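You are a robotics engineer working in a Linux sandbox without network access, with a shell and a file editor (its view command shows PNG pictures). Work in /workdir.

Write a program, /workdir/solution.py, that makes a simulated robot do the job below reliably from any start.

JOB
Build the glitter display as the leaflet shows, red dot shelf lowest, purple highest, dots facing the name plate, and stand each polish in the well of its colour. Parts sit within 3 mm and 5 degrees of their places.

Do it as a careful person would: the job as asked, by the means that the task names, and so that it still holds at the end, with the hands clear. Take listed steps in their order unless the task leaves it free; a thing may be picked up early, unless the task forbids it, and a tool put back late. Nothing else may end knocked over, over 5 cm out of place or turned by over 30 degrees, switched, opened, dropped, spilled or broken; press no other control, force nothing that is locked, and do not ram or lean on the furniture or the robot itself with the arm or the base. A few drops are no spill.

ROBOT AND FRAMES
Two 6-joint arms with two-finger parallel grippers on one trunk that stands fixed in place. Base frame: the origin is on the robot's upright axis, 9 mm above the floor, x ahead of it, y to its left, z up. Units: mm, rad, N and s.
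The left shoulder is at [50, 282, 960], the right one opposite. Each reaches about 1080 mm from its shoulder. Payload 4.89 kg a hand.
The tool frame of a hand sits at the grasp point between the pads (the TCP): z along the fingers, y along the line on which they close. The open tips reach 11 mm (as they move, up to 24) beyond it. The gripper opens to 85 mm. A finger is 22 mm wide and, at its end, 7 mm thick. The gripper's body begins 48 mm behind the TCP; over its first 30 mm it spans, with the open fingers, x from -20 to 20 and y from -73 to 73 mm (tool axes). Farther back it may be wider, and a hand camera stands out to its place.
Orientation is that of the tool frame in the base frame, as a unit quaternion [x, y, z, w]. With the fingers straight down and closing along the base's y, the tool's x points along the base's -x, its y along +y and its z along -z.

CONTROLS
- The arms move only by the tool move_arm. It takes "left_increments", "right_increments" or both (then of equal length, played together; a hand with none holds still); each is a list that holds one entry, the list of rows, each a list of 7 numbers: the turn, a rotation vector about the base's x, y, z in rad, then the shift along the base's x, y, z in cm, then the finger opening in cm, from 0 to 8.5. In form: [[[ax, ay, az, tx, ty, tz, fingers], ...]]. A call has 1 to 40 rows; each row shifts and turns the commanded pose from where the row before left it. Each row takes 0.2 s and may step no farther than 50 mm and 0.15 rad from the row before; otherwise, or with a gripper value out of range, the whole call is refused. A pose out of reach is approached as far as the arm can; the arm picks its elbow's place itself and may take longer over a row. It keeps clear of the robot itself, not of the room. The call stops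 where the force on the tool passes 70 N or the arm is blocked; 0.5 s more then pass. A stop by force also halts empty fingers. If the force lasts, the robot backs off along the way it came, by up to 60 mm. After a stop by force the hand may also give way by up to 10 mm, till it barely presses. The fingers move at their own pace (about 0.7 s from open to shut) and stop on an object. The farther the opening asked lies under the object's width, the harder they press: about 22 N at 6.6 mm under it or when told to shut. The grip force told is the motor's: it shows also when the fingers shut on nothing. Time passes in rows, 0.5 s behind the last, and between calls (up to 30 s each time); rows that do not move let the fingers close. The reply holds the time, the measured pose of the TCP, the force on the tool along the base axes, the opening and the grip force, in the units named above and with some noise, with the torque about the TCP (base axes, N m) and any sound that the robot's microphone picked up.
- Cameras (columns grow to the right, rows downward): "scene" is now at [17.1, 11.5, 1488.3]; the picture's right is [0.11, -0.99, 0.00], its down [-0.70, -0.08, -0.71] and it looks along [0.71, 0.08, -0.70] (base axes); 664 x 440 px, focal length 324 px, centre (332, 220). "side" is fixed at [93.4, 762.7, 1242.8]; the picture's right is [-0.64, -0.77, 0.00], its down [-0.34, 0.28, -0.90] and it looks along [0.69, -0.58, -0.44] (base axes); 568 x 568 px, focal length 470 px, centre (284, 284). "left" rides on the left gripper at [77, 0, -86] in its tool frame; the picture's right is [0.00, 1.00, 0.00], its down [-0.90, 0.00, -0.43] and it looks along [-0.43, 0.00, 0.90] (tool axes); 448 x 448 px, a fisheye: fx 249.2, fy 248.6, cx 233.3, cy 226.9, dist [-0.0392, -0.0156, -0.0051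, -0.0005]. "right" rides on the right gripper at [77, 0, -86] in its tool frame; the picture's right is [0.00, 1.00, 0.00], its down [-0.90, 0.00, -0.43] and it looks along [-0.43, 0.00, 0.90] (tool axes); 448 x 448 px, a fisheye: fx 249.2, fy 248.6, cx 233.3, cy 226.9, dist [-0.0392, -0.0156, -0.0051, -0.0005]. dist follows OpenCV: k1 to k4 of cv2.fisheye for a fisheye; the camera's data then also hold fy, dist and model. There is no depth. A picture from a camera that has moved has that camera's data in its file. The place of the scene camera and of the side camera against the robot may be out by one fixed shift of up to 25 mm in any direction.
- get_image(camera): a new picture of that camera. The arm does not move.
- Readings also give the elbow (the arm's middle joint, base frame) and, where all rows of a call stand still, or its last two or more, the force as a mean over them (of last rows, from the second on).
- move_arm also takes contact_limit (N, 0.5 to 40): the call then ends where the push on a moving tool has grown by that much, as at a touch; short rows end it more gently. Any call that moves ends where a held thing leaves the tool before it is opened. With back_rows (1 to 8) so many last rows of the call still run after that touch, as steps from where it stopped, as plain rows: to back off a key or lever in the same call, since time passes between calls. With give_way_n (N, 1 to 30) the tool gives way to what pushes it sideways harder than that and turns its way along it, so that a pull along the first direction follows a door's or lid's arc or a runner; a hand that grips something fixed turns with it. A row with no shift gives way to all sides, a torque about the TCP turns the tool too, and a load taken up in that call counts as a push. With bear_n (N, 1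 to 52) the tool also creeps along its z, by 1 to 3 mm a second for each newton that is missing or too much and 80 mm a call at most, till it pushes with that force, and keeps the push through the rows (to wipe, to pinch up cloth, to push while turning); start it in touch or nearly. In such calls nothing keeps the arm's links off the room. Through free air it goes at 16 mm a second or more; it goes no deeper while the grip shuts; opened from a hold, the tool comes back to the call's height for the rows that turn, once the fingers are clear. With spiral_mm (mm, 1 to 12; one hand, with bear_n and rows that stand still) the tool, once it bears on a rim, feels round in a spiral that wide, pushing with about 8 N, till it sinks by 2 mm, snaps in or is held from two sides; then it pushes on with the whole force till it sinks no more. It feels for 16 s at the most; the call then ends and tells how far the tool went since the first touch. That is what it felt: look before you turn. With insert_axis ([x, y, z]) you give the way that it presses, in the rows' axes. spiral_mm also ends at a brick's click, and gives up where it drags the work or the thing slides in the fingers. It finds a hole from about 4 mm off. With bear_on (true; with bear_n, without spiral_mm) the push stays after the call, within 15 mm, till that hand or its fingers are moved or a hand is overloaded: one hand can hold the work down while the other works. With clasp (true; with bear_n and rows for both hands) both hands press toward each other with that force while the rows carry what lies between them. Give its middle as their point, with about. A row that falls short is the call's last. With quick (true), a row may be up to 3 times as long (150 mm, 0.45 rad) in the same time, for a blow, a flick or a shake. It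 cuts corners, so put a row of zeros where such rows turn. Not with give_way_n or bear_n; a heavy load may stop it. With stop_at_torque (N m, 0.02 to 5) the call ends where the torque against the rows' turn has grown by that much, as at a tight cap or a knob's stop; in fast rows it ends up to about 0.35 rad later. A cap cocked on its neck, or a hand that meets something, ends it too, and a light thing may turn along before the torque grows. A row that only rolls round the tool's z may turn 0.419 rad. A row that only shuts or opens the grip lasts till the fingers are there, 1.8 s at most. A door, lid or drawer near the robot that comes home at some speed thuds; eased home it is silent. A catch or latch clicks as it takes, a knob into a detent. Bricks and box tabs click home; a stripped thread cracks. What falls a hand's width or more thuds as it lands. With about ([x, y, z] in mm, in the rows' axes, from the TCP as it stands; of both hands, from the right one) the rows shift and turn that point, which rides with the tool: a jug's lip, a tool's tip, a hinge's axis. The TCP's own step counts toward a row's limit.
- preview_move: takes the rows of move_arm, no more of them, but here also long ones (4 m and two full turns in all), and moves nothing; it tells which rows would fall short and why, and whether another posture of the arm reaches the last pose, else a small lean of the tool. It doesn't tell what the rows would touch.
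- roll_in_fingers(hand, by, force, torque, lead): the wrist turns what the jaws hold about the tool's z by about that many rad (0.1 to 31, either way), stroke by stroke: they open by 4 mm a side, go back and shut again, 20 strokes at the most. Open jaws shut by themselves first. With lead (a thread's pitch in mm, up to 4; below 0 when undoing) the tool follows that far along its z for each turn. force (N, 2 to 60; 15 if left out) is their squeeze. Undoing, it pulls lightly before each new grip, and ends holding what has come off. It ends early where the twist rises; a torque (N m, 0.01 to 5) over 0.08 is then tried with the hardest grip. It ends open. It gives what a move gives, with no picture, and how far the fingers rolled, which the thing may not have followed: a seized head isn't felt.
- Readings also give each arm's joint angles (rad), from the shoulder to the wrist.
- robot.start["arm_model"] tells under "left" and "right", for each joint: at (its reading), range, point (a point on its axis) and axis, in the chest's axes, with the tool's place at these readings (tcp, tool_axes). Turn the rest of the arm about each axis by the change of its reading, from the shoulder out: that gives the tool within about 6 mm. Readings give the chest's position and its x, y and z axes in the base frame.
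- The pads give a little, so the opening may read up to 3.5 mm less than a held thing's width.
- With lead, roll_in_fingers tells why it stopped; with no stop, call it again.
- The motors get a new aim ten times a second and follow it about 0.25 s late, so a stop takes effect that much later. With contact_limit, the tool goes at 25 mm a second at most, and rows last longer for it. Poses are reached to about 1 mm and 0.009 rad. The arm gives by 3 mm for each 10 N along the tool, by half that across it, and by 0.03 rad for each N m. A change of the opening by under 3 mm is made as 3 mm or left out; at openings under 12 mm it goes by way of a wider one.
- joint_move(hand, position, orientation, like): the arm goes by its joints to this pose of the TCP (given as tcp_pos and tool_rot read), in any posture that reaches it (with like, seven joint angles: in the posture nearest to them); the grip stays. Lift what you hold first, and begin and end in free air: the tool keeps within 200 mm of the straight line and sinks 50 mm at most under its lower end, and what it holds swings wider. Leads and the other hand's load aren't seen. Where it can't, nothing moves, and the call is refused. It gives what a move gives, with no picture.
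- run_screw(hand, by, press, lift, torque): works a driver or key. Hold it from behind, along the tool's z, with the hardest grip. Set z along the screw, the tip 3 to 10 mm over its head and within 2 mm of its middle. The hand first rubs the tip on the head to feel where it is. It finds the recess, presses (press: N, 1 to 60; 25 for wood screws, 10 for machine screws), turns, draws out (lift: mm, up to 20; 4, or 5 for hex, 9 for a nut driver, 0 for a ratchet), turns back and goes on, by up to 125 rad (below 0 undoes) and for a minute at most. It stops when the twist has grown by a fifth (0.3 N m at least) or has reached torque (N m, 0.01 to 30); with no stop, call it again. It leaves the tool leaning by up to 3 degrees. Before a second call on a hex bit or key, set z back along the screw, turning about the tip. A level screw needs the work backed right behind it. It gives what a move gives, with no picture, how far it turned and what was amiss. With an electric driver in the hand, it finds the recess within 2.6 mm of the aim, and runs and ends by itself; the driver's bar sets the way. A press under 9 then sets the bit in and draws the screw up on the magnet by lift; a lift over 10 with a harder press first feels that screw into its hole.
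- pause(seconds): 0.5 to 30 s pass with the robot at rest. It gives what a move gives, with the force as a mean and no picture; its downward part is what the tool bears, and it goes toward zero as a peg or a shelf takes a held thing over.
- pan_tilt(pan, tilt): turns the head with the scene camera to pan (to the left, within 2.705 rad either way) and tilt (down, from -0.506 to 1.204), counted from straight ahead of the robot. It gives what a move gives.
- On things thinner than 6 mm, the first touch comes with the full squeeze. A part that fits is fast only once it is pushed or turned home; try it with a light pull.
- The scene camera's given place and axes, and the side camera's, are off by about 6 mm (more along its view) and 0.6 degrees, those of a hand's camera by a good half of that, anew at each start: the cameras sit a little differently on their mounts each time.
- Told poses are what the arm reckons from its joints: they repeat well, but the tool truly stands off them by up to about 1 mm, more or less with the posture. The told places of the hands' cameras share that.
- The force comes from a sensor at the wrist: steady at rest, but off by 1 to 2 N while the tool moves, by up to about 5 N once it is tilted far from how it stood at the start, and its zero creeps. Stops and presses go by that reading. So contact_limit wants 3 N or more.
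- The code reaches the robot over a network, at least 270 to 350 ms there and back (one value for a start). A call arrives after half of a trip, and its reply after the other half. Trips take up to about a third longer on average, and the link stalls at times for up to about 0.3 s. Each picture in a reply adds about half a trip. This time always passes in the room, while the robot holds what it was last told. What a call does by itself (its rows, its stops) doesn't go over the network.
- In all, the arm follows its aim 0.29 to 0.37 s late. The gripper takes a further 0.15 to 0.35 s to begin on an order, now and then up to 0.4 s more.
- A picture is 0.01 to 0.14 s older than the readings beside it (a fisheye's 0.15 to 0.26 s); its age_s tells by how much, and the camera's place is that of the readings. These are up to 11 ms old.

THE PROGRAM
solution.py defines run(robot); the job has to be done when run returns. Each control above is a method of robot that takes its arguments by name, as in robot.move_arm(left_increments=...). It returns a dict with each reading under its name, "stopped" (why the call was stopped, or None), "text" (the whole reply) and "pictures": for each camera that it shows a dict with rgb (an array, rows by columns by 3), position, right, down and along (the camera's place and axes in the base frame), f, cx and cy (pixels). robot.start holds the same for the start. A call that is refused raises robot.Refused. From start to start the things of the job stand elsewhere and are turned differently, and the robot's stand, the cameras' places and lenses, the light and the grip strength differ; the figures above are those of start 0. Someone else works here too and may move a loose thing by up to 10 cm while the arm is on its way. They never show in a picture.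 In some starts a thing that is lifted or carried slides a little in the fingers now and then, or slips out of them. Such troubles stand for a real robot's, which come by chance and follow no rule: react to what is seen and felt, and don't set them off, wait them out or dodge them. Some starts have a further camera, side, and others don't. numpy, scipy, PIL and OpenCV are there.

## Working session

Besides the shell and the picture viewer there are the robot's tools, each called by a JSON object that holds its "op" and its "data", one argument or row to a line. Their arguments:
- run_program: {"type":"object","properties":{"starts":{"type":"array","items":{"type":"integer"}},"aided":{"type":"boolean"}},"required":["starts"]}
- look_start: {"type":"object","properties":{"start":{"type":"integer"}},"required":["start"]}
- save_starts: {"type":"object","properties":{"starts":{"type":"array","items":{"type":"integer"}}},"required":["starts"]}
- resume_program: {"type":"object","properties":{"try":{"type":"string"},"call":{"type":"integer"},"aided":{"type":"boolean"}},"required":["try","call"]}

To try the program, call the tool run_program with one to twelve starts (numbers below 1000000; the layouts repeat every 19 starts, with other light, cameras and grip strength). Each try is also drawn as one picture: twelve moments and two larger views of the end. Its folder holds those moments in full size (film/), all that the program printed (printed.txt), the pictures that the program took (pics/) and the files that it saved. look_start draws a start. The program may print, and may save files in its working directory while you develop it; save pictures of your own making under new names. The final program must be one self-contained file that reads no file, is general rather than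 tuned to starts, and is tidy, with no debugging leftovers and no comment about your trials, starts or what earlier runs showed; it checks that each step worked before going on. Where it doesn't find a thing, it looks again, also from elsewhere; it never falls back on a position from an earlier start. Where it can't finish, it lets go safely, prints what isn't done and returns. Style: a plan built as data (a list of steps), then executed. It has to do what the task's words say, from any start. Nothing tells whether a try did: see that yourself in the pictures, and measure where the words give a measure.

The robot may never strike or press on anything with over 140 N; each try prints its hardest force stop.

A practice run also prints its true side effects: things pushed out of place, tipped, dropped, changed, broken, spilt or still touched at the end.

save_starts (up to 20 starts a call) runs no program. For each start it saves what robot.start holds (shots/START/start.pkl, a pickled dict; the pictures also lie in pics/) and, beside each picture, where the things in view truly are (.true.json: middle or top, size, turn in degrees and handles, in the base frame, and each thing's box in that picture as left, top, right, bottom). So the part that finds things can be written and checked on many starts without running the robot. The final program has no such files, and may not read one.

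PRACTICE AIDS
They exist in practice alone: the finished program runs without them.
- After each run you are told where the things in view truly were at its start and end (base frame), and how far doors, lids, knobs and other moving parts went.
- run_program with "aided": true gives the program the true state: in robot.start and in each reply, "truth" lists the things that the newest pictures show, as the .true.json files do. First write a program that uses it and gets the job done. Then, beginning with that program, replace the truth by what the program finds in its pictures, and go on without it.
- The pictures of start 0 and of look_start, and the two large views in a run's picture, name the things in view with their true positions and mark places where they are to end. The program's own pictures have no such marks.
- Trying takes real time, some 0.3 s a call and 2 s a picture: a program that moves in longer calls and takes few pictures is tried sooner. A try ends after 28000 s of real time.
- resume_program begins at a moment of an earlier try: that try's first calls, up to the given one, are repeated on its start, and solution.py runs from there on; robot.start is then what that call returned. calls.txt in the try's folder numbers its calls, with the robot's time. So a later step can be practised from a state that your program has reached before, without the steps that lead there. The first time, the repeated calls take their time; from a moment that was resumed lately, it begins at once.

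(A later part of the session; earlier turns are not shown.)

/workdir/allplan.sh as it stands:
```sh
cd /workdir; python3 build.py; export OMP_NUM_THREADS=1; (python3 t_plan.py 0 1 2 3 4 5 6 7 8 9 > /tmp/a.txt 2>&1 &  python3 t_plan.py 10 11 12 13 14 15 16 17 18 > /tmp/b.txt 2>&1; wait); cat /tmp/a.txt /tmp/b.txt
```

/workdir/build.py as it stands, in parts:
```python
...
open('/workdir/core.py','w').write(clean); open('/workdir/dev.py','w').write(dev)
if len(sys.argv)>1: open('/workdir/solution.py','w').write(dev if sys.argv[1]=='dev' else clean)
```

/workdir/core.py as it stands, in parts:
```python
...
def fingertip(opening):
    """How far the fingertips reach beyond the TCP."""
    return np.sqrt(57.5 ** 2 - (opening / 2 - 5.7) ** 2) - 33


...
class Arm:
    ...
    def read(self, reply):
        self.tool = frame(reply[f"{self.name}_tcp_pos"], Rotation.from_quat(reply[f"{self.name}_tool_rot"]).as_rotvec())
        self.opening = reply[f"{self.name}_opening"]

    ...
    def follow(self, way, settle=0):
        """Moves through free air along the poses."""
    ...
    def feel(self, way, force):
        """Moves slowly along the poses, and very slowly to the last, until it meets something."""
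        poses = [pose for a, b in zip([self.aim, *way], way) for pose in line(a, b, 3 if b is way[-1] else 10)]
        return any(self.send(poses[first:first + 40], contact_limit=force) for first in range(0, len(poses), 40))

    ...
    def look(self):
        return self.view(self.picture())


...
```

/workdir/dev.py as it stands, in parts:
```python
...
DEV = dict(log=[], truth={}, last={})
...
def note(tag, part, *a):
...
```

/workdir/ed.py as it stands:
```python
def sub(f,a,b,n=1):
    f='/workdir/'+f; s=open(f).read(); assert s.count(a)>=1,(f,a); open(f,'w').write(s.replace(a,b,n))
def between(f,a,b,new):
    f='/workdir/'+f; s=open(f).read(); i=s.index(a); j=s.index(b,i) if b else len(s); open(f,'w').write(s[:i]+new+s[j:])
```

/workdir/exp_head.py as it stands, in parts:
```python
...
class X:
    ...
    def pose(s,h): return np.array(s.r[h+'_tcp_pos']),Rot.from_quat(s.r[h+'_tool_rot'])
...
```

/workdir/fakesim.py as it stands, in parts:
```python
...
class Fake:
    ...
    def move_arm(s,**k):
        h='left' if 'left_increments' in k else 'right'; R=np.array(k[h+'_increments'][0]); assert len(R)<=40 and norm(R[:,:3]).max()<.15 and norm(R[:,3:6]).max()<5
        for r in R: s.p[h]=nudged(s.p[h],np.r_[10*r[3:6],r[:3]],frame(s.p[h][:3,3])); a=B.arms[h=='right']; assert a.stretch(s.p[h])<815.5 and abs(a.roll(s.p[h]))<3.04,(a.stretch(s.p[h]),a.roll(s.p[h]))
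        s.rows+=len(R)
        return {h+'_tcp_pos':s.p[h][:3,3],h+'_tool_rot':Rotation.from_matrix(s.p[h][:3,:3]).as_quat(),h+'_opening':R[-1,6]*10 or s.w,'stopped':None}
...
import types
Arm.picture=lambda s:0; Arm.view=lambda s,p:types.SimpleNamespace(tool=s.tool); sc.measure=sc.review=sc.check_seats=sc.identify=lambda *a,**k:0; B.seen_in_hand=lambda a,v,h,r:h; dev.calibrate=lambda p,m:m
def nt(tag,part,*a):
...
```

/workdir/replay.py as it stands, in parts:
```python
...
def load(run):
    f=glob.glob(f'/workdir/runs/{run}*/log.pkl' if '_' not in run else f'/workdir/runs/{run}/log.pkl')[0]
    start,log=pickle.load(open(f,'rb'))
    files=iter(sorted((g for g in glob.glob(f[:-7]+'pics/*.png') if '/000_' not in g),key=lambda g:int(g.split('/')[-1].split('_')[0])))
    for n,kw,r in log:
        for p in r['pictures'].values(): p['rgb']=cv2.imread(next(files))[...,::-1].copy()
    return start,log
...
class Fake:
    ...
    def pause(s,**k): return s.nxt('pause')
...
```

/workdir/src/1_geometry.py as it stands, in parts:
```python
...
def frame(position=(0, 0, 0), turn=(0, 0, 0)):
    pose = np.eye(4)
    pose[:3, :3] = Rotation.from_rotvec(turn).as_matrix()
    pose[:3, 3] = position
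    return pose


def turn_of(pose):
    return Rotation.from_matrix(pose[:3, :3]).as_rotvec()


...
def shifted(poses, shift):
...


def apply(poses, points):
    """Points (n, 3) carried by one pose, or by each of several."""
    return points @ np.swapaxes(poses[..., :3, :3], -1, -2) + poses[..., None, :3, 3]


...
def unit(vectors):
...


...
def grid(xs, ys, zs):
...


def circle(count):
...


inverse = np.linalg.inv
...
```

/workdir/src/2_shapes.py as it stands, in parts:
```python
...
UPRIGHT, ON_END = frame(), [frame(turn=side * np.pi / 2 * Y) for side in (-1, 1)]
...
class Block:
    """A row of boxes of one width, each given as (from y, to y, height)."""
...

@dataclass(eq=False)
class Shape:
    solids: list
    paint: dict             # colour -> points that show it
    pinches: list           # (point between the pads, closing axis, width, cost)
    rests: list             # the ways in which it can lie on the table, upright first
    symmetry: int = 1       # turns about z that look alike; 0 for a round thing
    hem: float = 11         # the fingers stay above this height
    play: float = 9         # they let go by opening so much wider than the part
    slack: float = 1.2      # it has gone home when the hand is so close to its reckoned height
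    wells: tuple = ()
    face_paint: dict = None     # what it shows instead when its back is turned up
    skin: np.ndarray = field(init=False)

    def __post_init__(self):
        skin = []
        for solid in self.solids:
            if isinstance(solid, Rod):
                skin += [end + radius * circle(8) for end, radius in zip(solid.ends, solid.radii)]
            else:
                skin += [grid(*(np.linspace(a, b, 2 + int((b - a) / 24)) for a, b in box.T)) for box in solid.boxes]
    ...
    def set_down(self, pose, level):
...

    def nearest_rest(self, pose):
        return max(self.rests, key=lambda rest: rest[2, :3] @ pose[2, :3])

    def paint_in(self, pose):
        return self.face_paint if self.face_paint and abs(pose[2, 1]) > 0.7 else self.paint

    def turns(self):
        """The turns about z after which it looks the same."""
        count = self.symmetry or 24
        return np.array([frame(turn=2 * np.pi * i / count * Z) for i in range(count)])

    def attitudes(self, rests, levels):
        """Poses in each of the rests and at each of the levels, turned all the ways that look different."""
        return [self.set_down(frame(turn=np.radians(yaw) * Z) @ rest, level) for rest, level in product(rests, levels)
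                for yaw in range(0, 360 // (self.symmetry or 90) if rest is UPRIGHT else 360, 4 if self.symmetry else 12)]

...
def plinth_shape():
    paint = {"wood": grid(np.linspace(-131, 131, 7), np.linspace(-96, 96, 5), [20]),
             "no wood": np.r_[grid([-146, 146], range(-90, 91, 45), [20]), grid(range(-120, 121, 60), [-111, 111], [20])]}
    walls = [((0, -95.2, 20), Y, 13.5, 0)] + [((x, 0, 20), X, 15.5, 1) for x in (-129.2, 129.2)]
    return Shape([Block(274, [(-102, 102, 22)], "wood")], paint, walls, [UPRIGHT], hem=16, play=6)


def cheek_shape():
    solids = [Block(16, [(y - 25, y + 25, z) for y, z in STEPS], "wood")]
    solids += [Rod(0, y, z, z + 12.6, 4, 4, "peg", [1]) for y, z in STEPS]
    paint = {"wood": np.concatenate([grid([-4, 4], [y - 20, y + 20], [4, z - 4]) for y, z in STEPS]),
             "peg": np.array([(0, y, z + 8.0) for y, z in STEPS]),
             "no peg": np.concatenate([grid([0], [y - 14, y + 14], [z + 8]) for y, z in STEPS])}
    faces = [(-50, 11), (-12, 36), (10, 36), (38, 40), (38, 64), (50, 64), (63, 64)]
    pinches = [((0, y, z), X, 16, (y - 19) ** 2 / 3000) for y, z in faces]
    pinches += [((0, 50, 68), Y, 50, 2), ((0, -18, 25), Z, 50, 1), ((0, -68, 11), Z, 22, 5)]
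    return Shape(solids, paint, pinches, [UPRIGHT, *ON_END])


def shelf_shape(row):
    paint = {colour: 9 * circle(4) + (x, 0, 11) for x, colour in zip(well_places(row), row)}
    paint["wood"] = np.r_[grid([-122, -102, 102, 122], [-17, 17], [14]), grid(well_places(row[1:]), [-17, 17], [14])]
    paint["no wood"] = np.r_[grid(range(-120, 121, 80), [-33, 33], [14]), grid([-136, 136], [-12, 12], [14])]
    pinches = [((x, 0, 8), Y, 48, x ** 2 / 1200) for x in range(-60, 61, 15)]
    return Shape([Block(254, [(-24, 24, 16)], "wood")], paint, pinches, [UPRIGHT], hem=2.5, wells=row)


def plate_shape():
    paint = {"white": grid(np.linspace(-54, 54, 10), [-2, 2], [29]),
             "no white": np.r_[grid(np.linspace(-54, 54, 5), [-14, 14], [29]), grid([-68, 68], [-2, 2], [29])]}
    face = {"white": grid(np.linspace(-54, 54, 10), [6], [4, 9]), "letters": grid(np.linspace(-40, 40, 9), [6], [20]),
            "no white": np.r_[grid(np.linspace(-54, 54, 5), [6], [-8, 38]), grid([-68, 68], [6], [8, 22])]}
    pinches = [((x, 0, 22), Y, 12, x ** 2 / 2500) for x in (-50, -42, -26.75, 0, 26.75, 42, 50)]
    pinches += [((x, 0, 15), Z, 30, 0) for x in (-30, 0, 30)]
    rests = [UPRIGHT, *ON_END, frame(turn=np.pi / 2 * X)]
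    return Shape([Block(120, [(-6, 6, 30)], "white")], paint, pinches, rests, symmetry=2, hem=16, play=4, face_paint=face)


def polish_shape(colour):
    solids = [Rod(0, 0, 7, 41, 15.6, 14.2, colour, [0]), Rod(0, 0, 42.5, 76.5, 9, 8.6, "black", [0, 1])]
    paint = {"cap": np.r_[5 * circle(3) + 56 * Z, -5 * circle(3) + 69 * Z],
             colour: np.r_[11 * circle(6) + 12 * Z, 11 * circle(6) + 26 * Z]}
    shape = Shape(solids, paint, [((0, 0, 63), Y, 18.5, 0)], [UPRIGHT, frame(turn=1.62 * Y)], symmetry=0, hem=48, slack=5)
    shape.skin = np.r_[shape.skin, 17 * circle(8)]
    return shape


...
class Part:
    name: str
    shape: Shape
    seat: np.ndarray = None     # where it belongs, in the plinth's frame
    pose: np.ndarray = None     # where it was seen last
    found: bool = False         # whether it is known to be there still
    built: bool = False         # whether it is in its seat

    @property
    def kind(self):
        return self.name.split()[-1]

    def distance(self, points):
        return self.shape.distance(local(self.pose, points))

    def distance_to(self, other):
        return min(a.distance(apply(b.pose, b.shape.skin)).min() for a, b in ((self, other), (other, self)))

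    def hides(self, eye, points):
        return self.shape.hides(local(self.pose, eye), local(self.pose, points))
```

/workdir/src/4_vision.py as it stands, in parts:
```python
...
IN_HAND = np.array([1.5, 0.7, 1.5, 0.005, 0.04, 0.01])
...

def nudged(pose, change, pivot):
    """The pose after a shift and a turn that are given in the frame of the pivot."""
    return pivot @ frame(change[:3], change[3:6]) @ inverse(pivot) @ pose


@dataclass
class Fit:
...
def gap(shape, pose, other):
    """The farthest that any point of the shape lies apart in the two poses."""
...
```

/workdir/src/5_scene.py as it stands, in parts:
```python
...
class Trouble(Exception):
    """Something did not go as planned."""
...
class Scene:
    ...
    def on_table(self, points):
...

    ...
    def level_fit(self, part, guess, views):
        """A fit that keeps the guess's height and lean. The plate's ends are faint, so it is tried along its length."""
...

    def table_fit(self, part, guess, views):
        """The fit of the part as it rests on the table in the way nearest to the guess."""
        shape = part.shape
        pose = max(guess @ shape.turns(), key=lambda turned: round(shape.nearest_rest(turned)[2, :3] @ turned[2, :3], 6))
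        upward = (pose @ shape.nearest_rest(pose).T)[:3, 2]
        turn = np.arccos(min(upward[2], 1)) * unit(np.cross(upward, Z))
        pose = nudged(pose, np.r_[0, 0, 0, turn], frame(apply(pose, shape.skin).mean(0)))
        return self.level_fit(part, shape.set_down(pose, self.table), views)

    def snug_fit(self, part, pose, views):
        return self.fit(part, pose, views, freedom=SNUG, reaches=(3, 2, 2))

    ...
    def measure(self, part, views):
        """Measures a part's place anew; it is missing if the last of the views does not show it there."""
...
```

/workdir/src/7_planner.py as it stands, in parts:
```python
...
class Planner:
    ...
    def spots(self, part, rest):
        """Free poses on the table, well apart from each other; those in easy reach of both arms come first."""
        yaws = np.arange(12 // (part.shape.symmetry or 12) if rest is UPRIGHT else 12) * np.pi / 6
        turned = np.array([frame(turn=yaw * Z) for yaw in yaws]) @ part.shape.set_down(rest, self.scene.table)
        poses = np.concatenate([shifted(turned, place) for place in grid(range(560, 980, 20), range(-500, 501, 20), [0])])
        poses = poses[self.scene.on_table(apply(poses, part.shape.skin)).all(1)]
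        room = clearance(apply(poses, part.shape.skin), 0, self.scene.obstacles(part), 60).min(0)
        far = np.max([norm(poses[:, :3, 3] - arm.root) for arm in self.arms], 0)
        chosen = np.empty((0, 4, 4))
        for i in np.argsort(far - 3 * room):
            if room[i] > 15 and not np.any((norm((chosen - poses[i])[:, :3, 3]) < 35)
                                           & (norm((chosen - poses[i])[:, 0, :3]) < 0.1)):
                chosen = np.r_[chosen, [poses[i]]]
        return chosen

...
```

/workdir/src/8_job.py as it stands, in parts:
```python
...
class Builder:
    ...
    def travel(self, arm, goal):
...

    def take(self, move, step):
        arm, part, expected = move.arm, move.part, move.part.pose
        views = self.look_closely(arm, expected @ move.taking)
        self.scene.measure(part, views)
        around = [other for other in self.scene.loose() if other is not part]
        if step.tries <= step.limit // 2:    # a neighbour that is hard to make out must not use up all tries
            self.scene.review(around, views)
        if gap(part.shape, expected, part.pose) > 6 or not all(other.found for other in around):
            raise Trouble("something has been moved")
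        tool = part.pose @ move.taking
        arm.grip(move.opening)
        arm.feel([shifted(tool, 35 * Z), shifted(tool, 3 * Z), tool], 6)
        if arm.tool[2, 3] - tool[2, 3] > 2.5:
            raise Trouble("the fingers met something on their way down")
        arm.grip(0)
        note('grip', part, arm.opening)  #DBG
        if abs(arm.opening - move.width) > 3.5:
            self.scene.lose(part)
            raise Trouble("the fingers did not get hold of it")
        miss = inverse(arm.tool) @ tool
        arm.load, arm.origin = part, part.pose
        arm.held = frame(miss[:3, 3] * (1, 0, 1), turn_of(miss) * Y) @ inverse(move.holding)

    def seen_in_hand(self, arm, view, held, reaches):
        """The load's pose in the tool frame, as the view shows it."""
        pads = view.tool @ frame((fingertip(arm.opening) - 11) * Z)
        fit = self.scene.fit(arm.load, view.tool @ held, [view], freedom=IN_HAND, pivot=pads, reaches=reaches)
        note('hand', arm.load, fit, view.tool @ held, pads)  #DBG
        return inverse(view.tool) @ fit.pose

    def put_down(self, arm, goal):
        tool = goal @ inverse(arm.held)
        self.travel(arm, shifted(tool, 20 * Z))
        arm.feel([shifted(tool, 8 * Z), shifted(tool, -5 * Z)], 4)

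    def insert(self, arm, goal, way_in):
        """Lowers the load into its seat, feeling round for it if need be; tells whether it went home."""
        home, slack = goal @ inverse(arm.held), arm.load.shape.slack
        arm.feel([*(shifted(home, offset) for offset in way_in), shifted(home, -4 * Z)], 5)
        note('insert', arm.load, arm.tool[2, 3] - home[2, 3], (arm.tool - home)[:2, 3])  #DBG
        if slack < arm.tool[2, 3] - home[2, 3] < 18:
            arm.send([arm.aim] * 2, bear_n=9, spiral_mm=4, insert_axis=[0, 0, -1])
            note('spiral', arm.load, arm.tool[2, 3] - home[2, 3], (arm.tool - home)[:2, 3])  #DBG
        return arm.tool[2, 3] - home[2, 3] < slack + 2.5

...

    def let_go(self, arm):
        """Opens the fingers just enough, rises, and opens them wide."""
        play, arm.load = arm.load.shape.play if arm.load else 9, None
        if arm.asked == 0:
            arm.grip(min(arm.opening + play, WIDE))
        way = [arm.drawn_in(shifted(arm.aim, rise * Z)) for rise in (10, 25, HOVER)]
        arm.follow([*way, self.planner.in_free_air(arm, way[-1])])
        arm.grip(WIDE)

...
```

```bash
cd /workdir && python3 - <<'E'
from ed import *
# paint per rest
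sub('src/2_shapes.py','''    paint: dict             # colour -> points that show it
''','''    paints: list            # colour -> points that show it: for each rest, or one for all
''')
sub('src/2_shapes.py','''    face_paint: dict = None     # what it shows instead when its back is turned up
''','')
between('src/2_shapes.py','    def nearest_rest','    def turns','''    def nearest_rest(self, pose):
        """The number of the rest that it is nearest to."""
        return np.argmax([rest[2, :3] @ pose[2, :3] for rest in self.rests])

    def paint_in(self, pose):
        return self.paints[self.nearest_rest(pose) % len(self.paints)]

    def levelled(self, pose):
        """The pose, tipped about the shape's middle into the nearest rest."""
        upward = [(turned @ self.rests[self.nearest_rest(turned)].T)[:3, 2] for turned in pose @ self.turns()]
        best = np.argmax(np.round(upward, 6) @ Z)
        turn = np.arccos(min(upward[best][2], 1)) * unit(np.cross(upward[best], Z))
        return nudged(pose @ self.turns()[best], np.r_[0, 0, 0, turn], frame(apply(pose, self.skin).mean(0)))

''')
between('src/5_scene.py','        shape = part.shape\n        pose = max(guess','    def snug_fit','''        return self.level_fit(part, part.shape.set_down(part.shape.levelled(guess), self.table), views)

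''')
between('src/4_vision.py','def nudged','@dataclass\nclass Fit','')
sub('src/1_geometry.py','def apply(poses','''def nudged(pose, change, pivot):
    """The pose after a shift and a turn that are given in the frame of the pivot."""
    return pivot @ frame(change[:3], change[3:6]) @ inverse(pivot) @ pose


def apply(poses''')
sub('src/2_shapes.py','"wood")], paint, walls','"wood")], [paint], walls')
sub('src/2_shapes.py','Shape(solids, paint, pinches, [UPRIGHT, *ON_END])','Shape(solids, [paint], pinches, [UPRIGHT, *ON_END], watched=True)')
sub('src/2_shapes.py','"wood")], paint, pinches, [UPRIGHT], hem=2.5, wells=row)','"wood")], [paint], pinches, [UPRIGHT], hem=2.5, wells=row, watched=True)')
sub('src/2_shapes.py','Shape(solids, paint, [((0, 0, 63)','Shape(solids, [paint], [((0, 0, 63)')
sub('src/2_shapes.py','''    wells: tuple = ()
''','''    watched: bool = False   # whether a slide in the fingers can be told from the hand's camera
    wells: tuple = ()
''')
between('src/2_shapes.py','def plate_shape','def polish_shape','''def plate_shape():
    along = np.linspace(-54, 54, 10)
    few = np.linspace(-54, 54, 5)
    top = {"white": grid(along, [-2, 2], [29]),
           "no white": np.r_[grid(few, [-14, 14], [29]), grid([-68, 68], [-2, 2], [29])]}
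    ends = [{"white": grid([x], [-2, 2], [5, 12, 18, 25]),
             "no white": np.r_[grid([x], [-14, 14], [5, 15, 25]), grid([x], [0], [-8, 38])]} for x in (59, -59)]
    face = {"white": grid(along, [6], [4, 9]), "letters": grid(np.linspace(-40, 40, 9), [6], [20]),
            "no white": np.r_[grid(few, [6], [-8, 38]), grid([-68, 68], [6], [8, 22])]}
    pinches = [((x, 0, 22), Y, 12, x ** 2 / 2500) for x in (-50, -42, -26.75, 0, 26.75, 42, 50)]
    pinches += [((x, 0, 15), Z, 30, 0) for x in (-30, 0, 30)]
    rests = [UPRIGHT, *ON_END, frame(turn=np.pi / 2 * X)]
    return Shape([Block(120, [(-6, 6, 30)], "white")], [top, *ends, face], pinches, rests, symmetry=2, hem=16, play=4)


''')
# inland spots
sub('src/7_planner.py','''        chosen = np.empty((0, 4, 4))
        for i in np.argsort(far - 3 * room):''','''        inland = self.scene.on_table(poses[:, None, :3, 3] + 70 * circle(8)).mean(1)
        chosen = np.empty((0, 4, 4))
        for i in np.argsort(far - 3 * room - 200 * inland):''')
sub('src/7_planner.py','those in easy reach of both arms come first','those in easy reach and far from its edge come first')
between('src/8_job.py','    def seen_in_hand','    def put_down','''    def seen_in_hand(self, arm, view, held, reaches):
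        """The fit of the load to the view, with its pose in the tool frame."""
        pads = view.tool @ frame((fingertip(arm.opening) - 11) * Z)
        fit = self.scene.fit(arm.load, view.tool @ held, [view], freedom=IN_HAND, pivot=pads, reaches=reaches)
        note('hand', arm.load, fit, view.tool @ held, pads)  #DBG
        return replace(fit, pose=inverse(view.tool) @ fit.pose)

    def slide_since(self, at_first, arm, view, step):
        """How the load has slid in the fingers since the first look at it, if it has."""
        now = self.seen_in_hand(arm, view, at_first.pose, (12, 9, 7, 5, 3, 2, 2))
        if now.edges < 0.45 * at_first.edges and step.strict:
            raise Trouble("it hangs askew in the fingers")
        if gap(arm.load.shape, at_first.pose, now.pose) > 4.5: note('SLID', arm.load, gap(arm.load.shape, at_first.pose, now.pose))  #DBG
        return now.pose @ inverse(at_first.pose) if gap(arm.load.shape, at_first.pose, now.pose) > 4.5 else None

''')
between('src/8_job.py','    def insert','    def let_go','''    def insert(self, arm, home, way_in, doubtful):
        """Lowers the load into its seat, feeling round for it if need be; tells whether it went home."""
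        slack = arm.load.shape.slack
        arm.feel([*(shifted(home, offset) for offset in way_in), shifted(home, -4 * Z)], 5)
        note('insert', arm.load, arm.tool[2, 3] - home[2, 3], (arm.tool - home)[:2, 3])  #DBG
        short = arm.tool[2, 3] - home[2, 3]
        if (doubtful or short > slack) and short < 18:
            arm.send([arm.aim] * 2, bear_n=9, spiral_mm=4, insert_axis=[0, 0, -1])
            note('spiral', arm.load, arm.tool[2, 3] - home[2, 3], (arm.tool - home)[:2, 3])  #DBG
        return arm.tool[2, 3] - home[2, 3] < slack + 0.6

    def put_in(self, move, step):
        """Takes the load into its seat, allowing for a slide in the fingers and for a shift of the plinth."""
        arm, part, plinth = move.arm, move.part, self.scene.plinth
        seat, way_in = inverse(plinth.pose) @ move.goal, np.array(step.way_in) @ plinth.pose[:3, :3].T
        taken = arm.held
        at_first = self.seen_in_hand(arm, arm.look(), taken, (5, 3, 2, 2)) if part.shape.watched else None
        self.travel(arm, shifted(move.goal @ inverse(taken), way_in[0]))
        for _ in range(2):
            view = arm.look()
            slide = self.slide_since(at_first, arm, view, step) if at_first else None
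            arm.held = taken if slide is None else slide @ taken
            part.pose = view.tool @ arm.held
            self.scene.measure(plinth, [view])
            home = plinth.pose @ seat @ inverse(arm.held)
            if self.insert(arm, home, way_in, doubtful=slide is not None):
                return
            way_out = [shifted(arm.aim, 5 * Z), *(shifted(home, offset) for offset in way_in[::-1])]
            arm.follow([pose for pose in way_out if pose[2, 3] >= way_out[0][2, 3]], settle=2)
        raise Trouble("it would not go into its seat")

''')
sub('src/8_job.py','''        if step.tries <= step.limit // 2:    # a neighbour that is hard to make out must not use up all tries
''','''        if step.strict:
''')
sub('src/9_plan.py','''    @property
    def due''','''    @property
    def strict(self):
        """Whether it can still afford to begin anew on a mere doubt."""
        return self.tries <= self.limit // 2

    @property
    def due''')
sub('fakesim.py','B.seen_in_hand=lambda a,v,h,r:h','B.seen_in_hand=lambda a,v,h,r:Fit(h,1,1,1)')
sub('build.py',"write(dev if sys.argv[1]=='dev' else clean)","write({'dev':dev,'final':clean,'drop':dev+open('/workdir/tail_drop.py').read()}[sys.argv[1]])")
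E
cat > tail_drop.py <<'E'
# rehearsal of dropped parts: opens the fingers early in a carry
SLIDE = 70
_send = Arm.send
DROPPED = set()
def send(s, poses, **o):
    rng = DEV.setdefault('rng', np.random.default_rng(int(abs(s.robot.start['pictures']['scene']['f']) * 1000) + int(s.robot.start['left_tcp_pos'][0])))
    if s.load and not o and len(poses) > 8 and s.load.name not in DROPPED and s.load.kind != 'plinth':
        DROPPED.add(s.load.name)
        if rng.random() < {'polish': 0.4, 'plate': 1}.get(s.load.kind, 0.5):
            k = int(rng.integers(2, 8)); w = s.opening
            rows = [[*turn_of(b @ inverse(a)).tolist(), *((b - a)[:3, 3] / 10).tolist(), 0 if i < k else (w + 3) / 10]
                    for i, (a, b) in enumerate(zip([s.aim, *poses], poses[:k + 4]))]
            z0 = s.tool[2, 3]; s.read(s.robot.move_arm(**{f"{s.name}_increments": [rows]})); s.aim = s.tool
            note('DROP', s.load, k, s.tool[2, 3] - z0, s.tool[:2, 3])
            s.robot.pause(seconds=0.5)
            _send(s, [s.aim]); raise Trouble('did not drop')
    return _send(s, poses, **o)
Arm.send = send
E
python3 build.py drop && grep -n nearest_rest src/* | wc -l; (timeout 500 python3 fakesim.py 5 "name plate" "left cheek" "red polish" &  timeout 500 python3 fakesim.py 11; wait); timeout 400 python3 t_ident.py 0 | cut -c1-170 | tail
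```

```text
3
The display is built.
rows 2382 cpu 116.71505403518677
0 MOVE left cheek left lean 0 roll -0.4>-0.3 at [-5.5 -68.0 11.0] cost 42.7 final False goal [680.0 100.0 749.0]
0 MOVE left cheek right lean 60 roll -1.3>0.3 at [-9.5 50.0 68.0] cost 15.0 final False goal [700.0 -140.0 741.0]
0 MOVE left cheek left lean 36 roll -0.1>-0.2 at [0.0 50.0 68.0] cost 3.4 final True goal [1019.7 168.6 755.0]
0 MOVE red polish left lean 60 roll -0.2>0.5 at [-3.8 0.0 63.0] cost 8.3 final False goal [640.0 120.0 741.0]
0 MOVE red polish left lean 18 roll -0.0>0.7 at [-0.0 -0.0 63.0] cost 0.3 final True goal [956.9 214.3 783.5]
0 MOVE name plate right lean 42 roll 1.6>0.4 at [-30.0 12.0 15.0] cost 39.5 final False goal [640.0 -60.0 801.0]
0 MOVE name plate right lean 30 roll -0.6>0.4 at [0.0 0.0 31.0] cost 17.8 final False goal [700.0 0.0 741.0]
0 MOVE name plate left lean 0 roll -0.4>-0.1 at [-26.8 0.0 27.0] cost 8.6 final True goal [900.3 256.8 755.0]
The display is built.
rows 2853 cpu 124.43906283378601
008_start4 317
0 ident name plate seen 1.00 e 0.53 p 0.84 d[0.0 0.0 0.0][0.0 -0.0 80.2] T[-9.2 1.3 9.0] y0.2 tilt90
0 ident name plate seen 1.00 e 0.91 p 0.95 d[0.0 0.0 6.0][73.7 61.9 61.9] T[-0.4 0.2 0.0] y0.0 tilt90
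[(True, False)] 20
```

{"op": "run_program", "data": {
  "starts": [39,41,42,45,46,48,51,53],
  "aided": true
}}

```text
start 39: the program ran to its end; ended at 1844 s after 632 calls; force stops 0; side effects: none; picture: runs/012_start39/film.png
truly, at the start (base frame, mm): display plinth middle [889.0, 143.0, 751.0], turned 91.0 degrees; stepped cheek middle [865.0, -30.0, 786.0], turned -86.0 degrees; stepped cheek middle [872.0, -81.0, 786.0], turned -93.0 degrees; name plate middle [658.0, 221.0, 755.0], turned -106.0 degrees; ruby red glitter nail polish middle [731.0, 34.0, 767.0], turned 32.0 degrees; frost silver glitter nail polish middle [1002.0, -132.0, 767.0], turned 27.0 degrees; deep navy glitter nail polish middle [708.0, 114.0, 767.0], turned -140.0 degrees; red dot shelf middle [733.0, 440.0, 748.0], turned 3.0 degrees; old gold glitter nail polish middle [1014.0, -213.0, 767.0], turned -88.0 degrees; fern green glitter nail polish middle [661.0, -44.0, 767.0], turned 130.0 degrees; rose pink glitter nail polish middle [746.0, -139.0, 767.0], turned -164.0 degrees; coal black glitter nail polish middle [1004.0, -286.0, 767.0], turned 133.0 degrees; gold dot shelf middle [767.0, 332.0, 748.0], turned -4.0 degrees; grape purple glitter nail polish middle [665.0, -195.0, 767.0], turned 44.0 degrees; blaze orange glitter nail polish middle [801.0, -303.0, 767.0], turned 132.0 degrees; lagoon teal glitter nail polish middle [830.0, -182.0, 767.0], turned -19.0 degrees
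truly, at the end (base frame, mm): display plinth middle [888.0, 142.0, 751.0], turned 91.0 degrees; stepped cheek middle [871.0, 255.0, 800.0], turned 91.0 degrees; stepped cheek middle [874.0, 28.0, 800.0], turned 91.0 degrees; name plate middle [970.0, 143.0, 769.0], turned 91.0 degrees; ruby red glitter nail polish middle [921.0, 89.0, 809.0], turned -133.0 degrees; frost silver glitter nail polish middle [921.0, 141.0, 809.0], turned -108.0 degrees; deep navy glitter nail polish middle [921.0, 196.0, 809.0], turned -139.0 degrees; red dot shelf middle [922.0, 142.0, 784.0], turned 91.0 degrees; old gold glitter nail polish middle [874.0, 61.0, 837.0], turned 167.0 degrees; fern green glitter nail polish middle [873.0, 114.0, 837.0], turned 146.0 degrees; rose pink glitter nail polish middle [873.0, 168.0, 837.0], turned -148.0 degrees; coal black glitter nail polish middle [871.0, 221.0, 837.0], turned -121.0 degrees; gold dot shelf middle [873.0, 142.0, 812.0], turned 91.0 degrees; grape purple glitter nail polish middle [824.0, 86.0, 865.0], turned 60.0 degrees; blaze orange glitter nail polish middle [822.0, 140.0, 865.0], turned 164.0 degrees; lagoon teal glitter nail polish middle [886.0, -19.0, 757.0], turned -121.0 degrees

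start 41: the program ran to its end; ended at 910 s after 266 calls; force stops 0; side effects: none; picture: runs/012_start41/film.png
truly, at the start (base frame, mm): display plinth middle [900.0, 114.0, 748.0], turned -95.0 degrees; stepped cheek middle [885.0, -74.0, 782.0], turned -96.0 degrees; stepped cheek middle [887.0, -111.0, 782.0], turned -94.0 degrees; name plate middle [1031.0, -42.0, 752.0], turned 90.0 degrees; ruby red glitter nail polish middle [694.0, -350.0, 764.0], turned -51.0 degrees; frost silver glitter nail polish middle [750.0, -255.0, 764.0], turned 105.0 degrees; deep navy glitter nail polish middle [861.0, -343.0, 764.0], turned -29.0 degrees; red dot shelf middle [928.0, 407.0, 745.0], turned 1.0 degrees; old gold glitter nail polish middle [816.0, -200.0, 764.0], turned -60.0 degrees; fern green glitter nail polish middle [752.0, -119.0, 764.0], turned 75.0 degrees; rose pink glitter nail polish middle [898.0, -164.0, 764.0], turned -174.0 degrees; coal black glitter nail polish middle [686.0, -287.0, 764.0], turned 88.0 degrees; gold dot shelf middle [924.0, 323.0, 745.0], turned -2.0 degrees; grape purple glitter nail polish middle [674.0, -55.0, 764.0], turned 73.0 degrees; blaze orange glitter nail polish middle [916.0, -235.0, 764.0], turned -178.0 degrees; lagoon teal glitter nail polish middle [1017.0, -168.0, 764.0], turned 113.0 degrees
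truly, at the end (base frame, mm): display plinth middle [835.0, 149.0, 748.0], turned -94.0 degrees; stepped cheek middle [841.0, 34.0, 796.0], turned -94.0 degrees; stepped cheek middle [859.0, 261.0, 796.0], turned -94.0 degrees; name plate middle [1031.0, -42.0, 752.0], turned 90.0 degrees; ruby red glitter nail polish middle [694.0, -350.0, 764.0], turned -51.0 degrees; frost silver glitter nail polish middle [750.0, -255.0, 764.0], turned 105.0 degrees; deep navy glitter nail polish middle [861.0, -343.0, 764.0], turned -29.0 degrees; red dot shelf middle [901.0, 361.0, 758.0], turned -16.0 degrees; old gold glitter nail polish middle [816.0, -200.0, 764.0], turned -60.0 degrees; fern green glitter nail polish middle [752.0, -119.0, 764.0], turned 75.0 degrees; rose pink glitter nail polish middle [898.0, -164.0, 764.0], turned -174.0 degrees; coal black glitter nail polish middle [686.0, -287.0, 764.0], turned 88.0 degrees; gold dot shelf middle [924.0, 323.0, 745.0], turned -2.0 degrees; grape purple glitter nail polish middle [674.0, -55.0, 764.0], turned 73.0 degrees; blaze orange glitter nail polish middle [916.0, -235.0, 764.0], turned -178.0 degrees; lagoon teal glitter nail polish middle [1017.0, -168.0, 764.0], turned 113.0 degrees

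start 42: the program ran to its end; ended at 2018 s after 724 calls; force stops 0; side effects: gr silver/cap was dropped, not set down; picture: runs/012_start42/film.png
truly, at the start (base frame, mm): display plinth middle [881.0, 50.0, 760.0], turned 171.0 degrees; stepped cheek middle [900.0, -123.0, 795.0], turned -117.0 degrees; stepped cheek middle [913.0, -194.0, 795.0], turned -100.0 degrees; name plate middle [701.0, 75.0, 764.0], turned -95.0 degrees; ruby red glitter nail polish middle [676.0, -110.0, 776.0], turned -27.0 degrees; frost silver glitter nail polish middle [788.0, -257.0, 776.0], turned -60.0 degrees; deep navy glitter nail polish middle [679.0, -356.0, 776.0], turned -61.0 degrees; red dot shelf middle [874.0, 322.0, 757.0], turned -6.0 degrees; old gold glitter nail polish middle [922.0, -453.0, 776.0], turned 34.0 degrees; fern green glitter nail polish middle [733.0, -122.0, 776.0], turned 174.0 degrees; rose pink glitter nail polish middle [646.0, -235.0, 776.0], turned -160.0 degrees; coal black glitter nail polish middle [725.0, -201.0, 776.0], turned 2.0 degrees; gold dot shelf middle [941.0, 221.0, 757.0], turned 4.0 degrees; grape purple glitter nail polish middle [854.0, -305.0, 776.0], turned -47.0 degrees; blaze orange glitter nail polish middle [917.0, -326.0, 776.0], turned -47.0 degrees; lagoon teal glitter nail polish middle [1036.0, -400.0, 776.0], turned -104.0 degrees
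truly, at the end (base frame, mm): display plinth middle [880.0, 50.0, 760.0], turned 171.0 degrees; stepped cheek middle [765.0, 54.0, 809.0], turned 171.0 degrees; stepped cheek middle [989.0, 17.0, 809.0], turned 170.0 degrees; name plate middle [893.0, 131.0, 778.0], turned 171.0 degrees; ruby red glitter nail polish middle [939.0, 76.0, 818.0], turned -52.0 degrees; frost silver glitter nail polish middle [886.0, 85.0, 818.0], turned -108.0 degrees; deep navy glitter nail polish middle [832.0, 94.0, 818.0], turned -14.0 degrees; red dot shelf middle [885.0, 85.0, 793.0], turned 171.0 degrees; old gold glitter nail polish middle [959.0, 22.0, 846.0], turned 100.0 degrees; fern green glitter nail polish middle [905.0, 31.0, 846.0], turned 149.0 degrees; rose pink glitter nail polish middle [851.0, 40.0, 846.0], turned 176.0 degrees; coal black glitter nail polish middle [799.0, 49.0, 846.0], turned 70.0 degrees; gold dot shelf middle [877.0, 36.0, 821.0], turned 171.0 degrees; grape purple glitter nail polish middle [923.0, -23.0, 874.0], turned -140.0 degrees; blaze orange glitter nail polish middle [870.0, -14.0, 874.0], turned -26.0 degrees; lagoon teal glitter nail polish middle [817.0, -5.0, 874.0], turned -83.0 degrees

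start 45: the program ran to its end; ended at 1625 s after 541 calls; force stops 0; side effects: none; picture: runs/012_start45/film.png
truly, at the start (base frame, mm): display plinth middle [802.0, 205.0, 749.0], turned -82.0 degrees; stepped cheek middle [889.0, 22.0, 783.0], turned -78.0 degrees; stepped cheek middle [850.0, -82.0, 783.0], turned -75.0 degrees; name plate middle [627.0, 148.0, 753.0], turned 84.0 degrees; ruby red glitter nail polish middle [923.0, -180.0, 764.0], turned -12.0 degrees; frost silver glitter nail polish middle [741.0, -135.0, 764.0], turned -94.0 degrees; deep navy glitter nail polish middle [721.0, -250.0, 764.0], turned -51.0 degrees; red dot shelf middle [710.0, 481.0, 746.0], turned 10.0 degrees; old gold glitter nail polish middle [1043.0, -116.0, 764.0], turned 33.0 degrees; fern green glitter nail polish middle [925.0, -298.0, 764.0], turned 83.0 degrees; rose pink glitter nail polish middle [1007.0, -31.0, 764.0], turned -76.0 degrees; coal black glitter nail polish middle [733.0, -70.0, 764.0], turned -177.0 degrees; gold dot shelf middle [837.0, 420.0, 746.0], turned -175.0 degrees; grape purple glitter nail polish middle [756.0, 6.0, 764.0], turned 41.0 degrees; blaze orange glitter nail polish middle [674.0, -138.0, 764.0], turned 156.0 degrees; lagoon teal glitter nail polish middle [812.0, -238.0, 764.0], turned -32.0 degrees
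truly, at the end (base frame, mm): display plinth middle [797.0, 204.0, 749.0], turned -83.0 degrees; stepped cheek middle [798.0, 319.0, 797.0], turned -84.0 degrees; stepped cheek middle [825.0, 93.0, 797.0], turned -83.0 degrees; name plate middle [716.0, 194.0, 767.0], turned -84.0 degrees; ruby red glitter nail polish middle [757.0, 254.0, 806.0], turned 25.0 degrees; frost silver glitter nail polish middle [763.0, 200.0, 806.0], turned -79.0 degrees; deep navy glitter nail polish middle [769.0, 147.0, 806.0], turned -14.0 degrees; red dot shelf middle [762.0, 201.0, 782.0], turned -83.0 degrees; old gold glitter nail polish middle [803.0, 285.0, 834.0], turned 56.0 degrees; fern green glitter nail polish middle [809.0, 232.0, 834.0], turned 34.0 degrees; rose pink glitter nail polish middle [816.0, 179.0, 834.0], turned -69.0 degrees; coal black glitter nail polish middle [822.0, 126.0, 834.0], turned 26.0 degrees; gold dot shelf middle [812.0, 206.0, 810.0], turned -83.0 degrees; grape purple glitter nail polish middle [856.0, 265.0, 862.0], turned 48.0 degrees; blaze orange glitter nail polish middle [862.0, 212.0, 862.0], turned 177.0 degrees; lagoon teal glitter nail polish middle [869.0, 158.0, 862.0], turned 5.0 degrees

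start 46: the program ran to its end; ended at 2939 s after 1054 calls; force stops 0; side effects: gr orange/cap on the floor; gr orange broken; gr orange/cap was pushed out of place; gr orange/cap was dropped, not set down; picture: runs/012_start46/film.png
truly, at the start (base frame, mm): display plinth middle [903.0, 158.0, 745.0], turned -84.0 degrees; stepped cheek middle [900.0, -26.0, 780.0], turned -88.0 degrees; stepped cheek middle [879.0, -73.0, 780.0], turned -84.0 degrees; name plate middle [721.0, 258.0, 749.0], turned 71.0 degrees; ruby red glitter nail polish middle [687.0, -237.0, 761.0], turned 147.0 degrees; frost silver glitter nail polish middle [719.0, -173.0, 761.0], turned -49.0 degrees; deep navy glitter nail polish middle [1045.0, -297.0, 761.0], turned -108.0 degrees; red dot shelf middle [876.0, 440.0, 742.0], turned -1.0 degrees; old gold glitter nail polish middle [1067.0, -83.0, 761.0], turned -11.0 degrees; fern green glitter nail polish middle [717.0, 107.0, 761.0], turned -159.0 degrees; rose pink glitter nail polish middle [784.0, -172.0, 761.0], turned 6.0 degrees; coal black glitter nail polish middle [801.0, -241.0, 761.0], turned -143.0 degrees; gold dot shelf middle [888.0, 368.0, 742.0], turned -2.0 degrees; grape purple glitter nail polish middle [867.0, -201.0, 761.0], turned -11.0 degrees; blaze orange glitter nail polish middle [710.0, -23.0, 761.0], turned -18.0 degrees; lagoon teal glitter nail polish middle [931.0, -237.0, 761.0], turned -165.0 degrees
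truly, at the end (base frame, mm): display plinth middle [901.0, 157.0, 745.0], turned -84.0 degrees; stepped cheek middle [927.0, 45.0, 794.0], turned -84.0 degrees; stepped cheek middle [905.0, 272.0, 794.0], turned -84.0 degrees; name plate middle [820.0, 149.0, 763.0], turned -84.0 degrees; ruby red glitter nail polish middle [861.0, 207.0, 803.0], turned 35.0 degrees; frost silver glitter nail polish middle [867.0, 154.0, 803.0], turned 133.0 degrees; deep navy glitter nail polish middle [872.0, 101.0, 803.0], turned 178.0 degrees; red dot shelf middle [866.0, 154.0, 778.0], turned -84.0 degrees; old gold glitter nail polish middle [1130.0, -84.0, 751.0], turned -137.0 degrees; fern green glitter nail polish middle [914.0, 186.0, 831.0], turned -152.0 degrees; rose pink glitter nail polish middle [919.0, 132.0, 831.0], turned 27.0 degrees; coal black glitter nail polish middle [925.0, 79.0, 831.0], turned 114.0 degrees; gold dot shelf middle [916.0, 159.0, 806.0], turned -84.0 degrees; grape purple glitter nail polish middle [960.0, 217.0, 859.0], turned -71.0 degrees; blaze orange glitter nail polish middle [-8278.0, -10698.0, -60006.0], turned -28.0 degrees; lagoon teal glitter nail polish middle [972.0, 111.0, 859.0], turned 73.0 degrees

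start 48: the program ran to its end; ended at 1990 s after 703 calls; force stops 0; side effects: gr pink/cap was dropped, not set down; gr silver/cap was dropped, not set down; picture: runs/012_start48/film.png
truly, at the start (base frame, mm): display plinth middle [888.0, 4.0, 757.0], turned 178.0 degrees; stepped cheek middle [895.0, -133.0, 792.0], turned -91.0 degrees; stepped cheek middle [887.0, -174.0, 792.0], turned -92.0 degrees; name plate middle [693.0, 239.0, 761.0], turned -59.0 degrees; ruby red glitter nail polish middle [1070.0, -249.0, 773.0], turned 38.0 degrees; frost silver glitter nail polish middle [860.0, -242.0, 773.0], turned -110.0 degrees; deep navy glitter nail polish middle [757.0, -150.0, 773.0], turned 123.0 degrees; red dot shelf middle [885.0, 319.0, 754.0], turned 2.0 degrees; old gold glitter nail polish middle [945.0, -250.0, 773.0], turned -29.0 degrees; fern green glitter nail polish middle [838.0, -313.0, 773.0], turned 159.0 degrees; rose pink glitter nail polish middle [656.0, -57.0, 773.0], turned 85.0 degrees; coal black glitter nail polish middle [1026.0, -146.0, 773.0], turned 179.0 degrees; gold dot shelf middle [881.0, 231.0, 754.0], turned -7.0 degrees; grape purple glitter nail polish middle [668.0, -121.0, 773.0], turned -106.0 degrees; blaze orange glitter nail polish middle [692.0, -311.0, 773.0], turned 49.0 degrees; lagoon teal glitter nail polish middle [674.0, -217.0, 773.0], turned 146.0 degrees
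truly, at the end (base frame, mm): display plinth middle [885.0, 13.0, 757.0], turned 175.0 degrees; stepped cheek middle [771.0, 8.0, 806.0], turned 175.0 degrees; stepped cheek middle [998.0, -11.0, 806.0], turned 175.0 degrees; name plate middle [893.0, 94.0, 775.0], turned -5.0 degrees; ruby red glitter nail polish middle [941.0, 42.0, 815.0], turned 137.0 degrees; frost silver glitter nail polish middle [889.0, 48.0, 815.0], turned -108.0 degrees; deep navy glitter nail polish middle [835.0, 53.0, 815.0], turned 64.0 degrees; red dot shelf middle [888.0, 48.0, 790.0], turned 175.0 degrees; old gold glitter nail polish middle [964.0, -8.0, 843.0], turned -133.0 degrees; fern green glitter nail polish middle [911.0, -3.0, 843.0], turned 169.0 degrees; rose pink glitter nail polish middle [858.0, 1.0, 843.0], turned 91.0 degrees; coal black glitter nail polish middle [804.0, 6.0, 843.0], turned 174.0 degrees; gold dot shelf middle [885.0, -1.0, 818.0], turned 175.0 degrees; grape purple glitter nail polish middle [933.0, -56.0, 871.0], turned -111.0 degrees; blaze orange glitter nail polish middle [879.0, -52.0, 871.0], turned 59.0 degrees; lagoon teal glitter nail polish middle [827.0, -48.0, 871.0], turned 156.0 degrees

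start 51: the program ran to its end; ended at 1660 s after 593 calls; force stops 0; side effects: gr purple/cap was dropped, not set down; gr purple was dropped, not set down; gr orange was dropped, not set down; gr silver was dropped, not set down; gr cheek1 was dropped, not set down; picture: runs/012_start51/film.png
truly, at the start (base frame, mm): display plinth middle [868.0, -105.0, 744.0], turned -87.0 degrees; stepped cheek middle [923.0, -293.0, 778.0], turned -93.0 degrees; stepped cheek middle [886.0, -330.0, 778.0], turned -89.0 degrees; name plate middle [692.0, -444.0, 748.0], turned -91.0 degrees; ruby red glitter nail polish middle [706.0, -160.0, 760.0], turned 16.0 degrees; frost silver glitter nail polish middle [728.0, -296.0, 760.0], turned -85.0 degrees; deep navy glitter nail polish middle [849.0, -423.0, 760.0], turned -14.0 degrees; red dot shelf middle [836.0, 188.0, 741.0], turned 1.0 degrees; old gold glitter nail polish middle [737.0, -564.0, 760.0], turned 130.0 degrees; fern green glitter nail polish middle [685.0, -237.0, 760.0], turned 64.0 degrees; rose pink glitter nail polish middle [948.0, -534.0, 760.0], turned -108.0 degrees; coal black glitter nail polish middle [1030.0, -541.0, 760.0], turned 152.0 degrees; gold dot shelf middle [796.0, 113.0, 741.0], turned 175.0 degrees; grape purple glitter nail polish middle [839.0, -574.0, 760.0], turned 29.0 degrees; blaze orange glitter nail polish middle [1048.0, -351.0, 760.0], turned 73.0 degrees; lagoon teal glitter nail polish middle [1116.0, -381.0, 760.0], turned 13.0 degrees
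truly, at the end (base frame, mm): display plinth middle [865.0, -105.0, 744.0], turned -86.0 degrees; stepped cheek middle [888.0, -218.0, 792.0], turned -86.0 degrees; stepped cheek middle [871.0, 9.0, 792.0], turned -86.0 degrees; name plate middle [783.0, -111.0, 762.0], turned 94.0 degrees; ruby red glitter nail polish middle [826.0, -56.0, 802.0], turned 21.0 degrees; frost silver glitter nail polish middle [830.0, -108.0, 802.0], turned -90.0 degrees; deep navy glitter nail polish middle [835.0, -161.0, 802.0], turned 3.0 degrees; red dot shelf middle [830.0, -108.0, 777.0], turned -86.0 degrees; old gold glitter nail polish middle [873.0, -24.0, 830.0], turned 180.0 degrees; fern green glitter nail polish middle [878.0, -78.0, 830.0], turned -21.0 degrees; rose pink glitter nail polish middle [881.0, -132.0, 830.0], turned -90.0 degrees; coal black glitter nail polish middle [885.0, -184.0, 830.0], turned 172.0 degrees; gold dot shelf middle [879.0, -104.0, 805.0], turned -86.0 degrees; grape purple glitter nail polish middle [925.0, -47.0, 858.0], turned 60.0 degrees; blaze orange glitter nail polish middle [1006.0, -159.0, 749.0], turned 151.0 degrees; lagoon teal glitter nail polish middle [933.0, -155.0, 858.0], turned 17.0 degrees

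start 53: the program ran to its end; ended at 1860 s after 604 calls; force stops 0; side effects: gr red/cap on the floor; gr red broken; gr red/cap was pushed out of place; gr red/cap was dropped, not set down; gr pink/cap was dropped, not set down; picture: runs/012_start53/film.png
truly, at the start (base frame, mm): display plinth middle [871.0, 168.0, 751.0], turned -161.0 degrees; stepped cheek middle [870.0, -8.0, 785.0], turned -76.0 degrees; stepped cheek middle [868.0, -79.0, 785.0], turned -93.0 degrees; name plate middle [642.0, 200.0, 755.0], turned 56.0 degrees; ruby red glitter nail polish middle [661.0, 102.0, 766.0], turned 45.0 degrees; frost silver glitter nail polish middle [671.0, -127.0, 766.0], turned -83.0 degrees; deep navy glitter nail polish middle [754.0, -343.0, 766.0], turned -116.0 degrees; red dot shelf middle [780.0, 466.0, 748.0], turned -175.0 degrees; old gold glitter nail polish middle [873.0, -199.0, 766.0], turned 157.0 degrees; fern green glitter nail polish middle [751.0, -32.0, 766.0], turned -175.0 degrees; rose pink glitter nail polish middle [743.0, -124.0, 766.0], turned 129.0 degrees; coal black glitter nail polish middle [649.0, -193.0, 766.0], turned -152.0 degrees; gold dot shelf middle [758.0, 361.0, 748.0], turned 12.0 degrees; grape purple glitter nail polish middle [973.0, -193.0, 766.0], turned -84.0 degrees; blaze orange glitter nail polish middle [805.0, -258.0, 766.0], turned -91.0 degrees; lagoon teal glitter nail polish middle [683.0, -36.0, 766.0], turned 36.0 degrees
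truly, at the end (base frame, mm): display plinth middle [871.0, 170.0, 751.0], turned -161.0 degrees; stepped cheek middle [984.0, 192.0, 799.0], turned -161.0 degrees; stepped cheek middle [768.0, 119.0, 799.0], turned -161.0 degrees; name plate middle [845.0, 247.0, 769.0], turned -161.0 degrees; ruby red glitter nail polish middle [303.0, -10868.0, -59991.0], turned -114.0 degrees; frost silver glitter nail polish middle [860.0, 202.0, 808.0], turned -48.0 degrees; deep navy glitter nail polish middle [810.0, 185.0, 808.0], turned -127.0 degrees; red dot shelf middle [860.0, 202.0, 784.0], turned -161.0 degrees; old gold glitter nail polish middle [954.0, 182.0, 836.0], turned 33.0 degrees; fern green glitter nail polish middle [902.0, 165.0, 836.0], turned 176.0 degrees; rose pink glitter nail polish middle [851.0, 147.0, 836.0], turned -133.0 degrees; coal black glitter nail polish middle [801.0, 130.0, 836.0], turned 87.0 degrees; gold dot shelf middle [876.0, 156.0, 812.0], turned -161.0 degrees; grape purple glitter nail polish middle [944.0, 125.0, 864.0], turned -36.0 degrees; blaze orange glitter nail polish middle [892.0, 108.0, 864.0], turned -57.0 degrees; lagoon teal glitter nail polish middle [842.0, 92.0, 864.0], turned -118.0 degrees
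```

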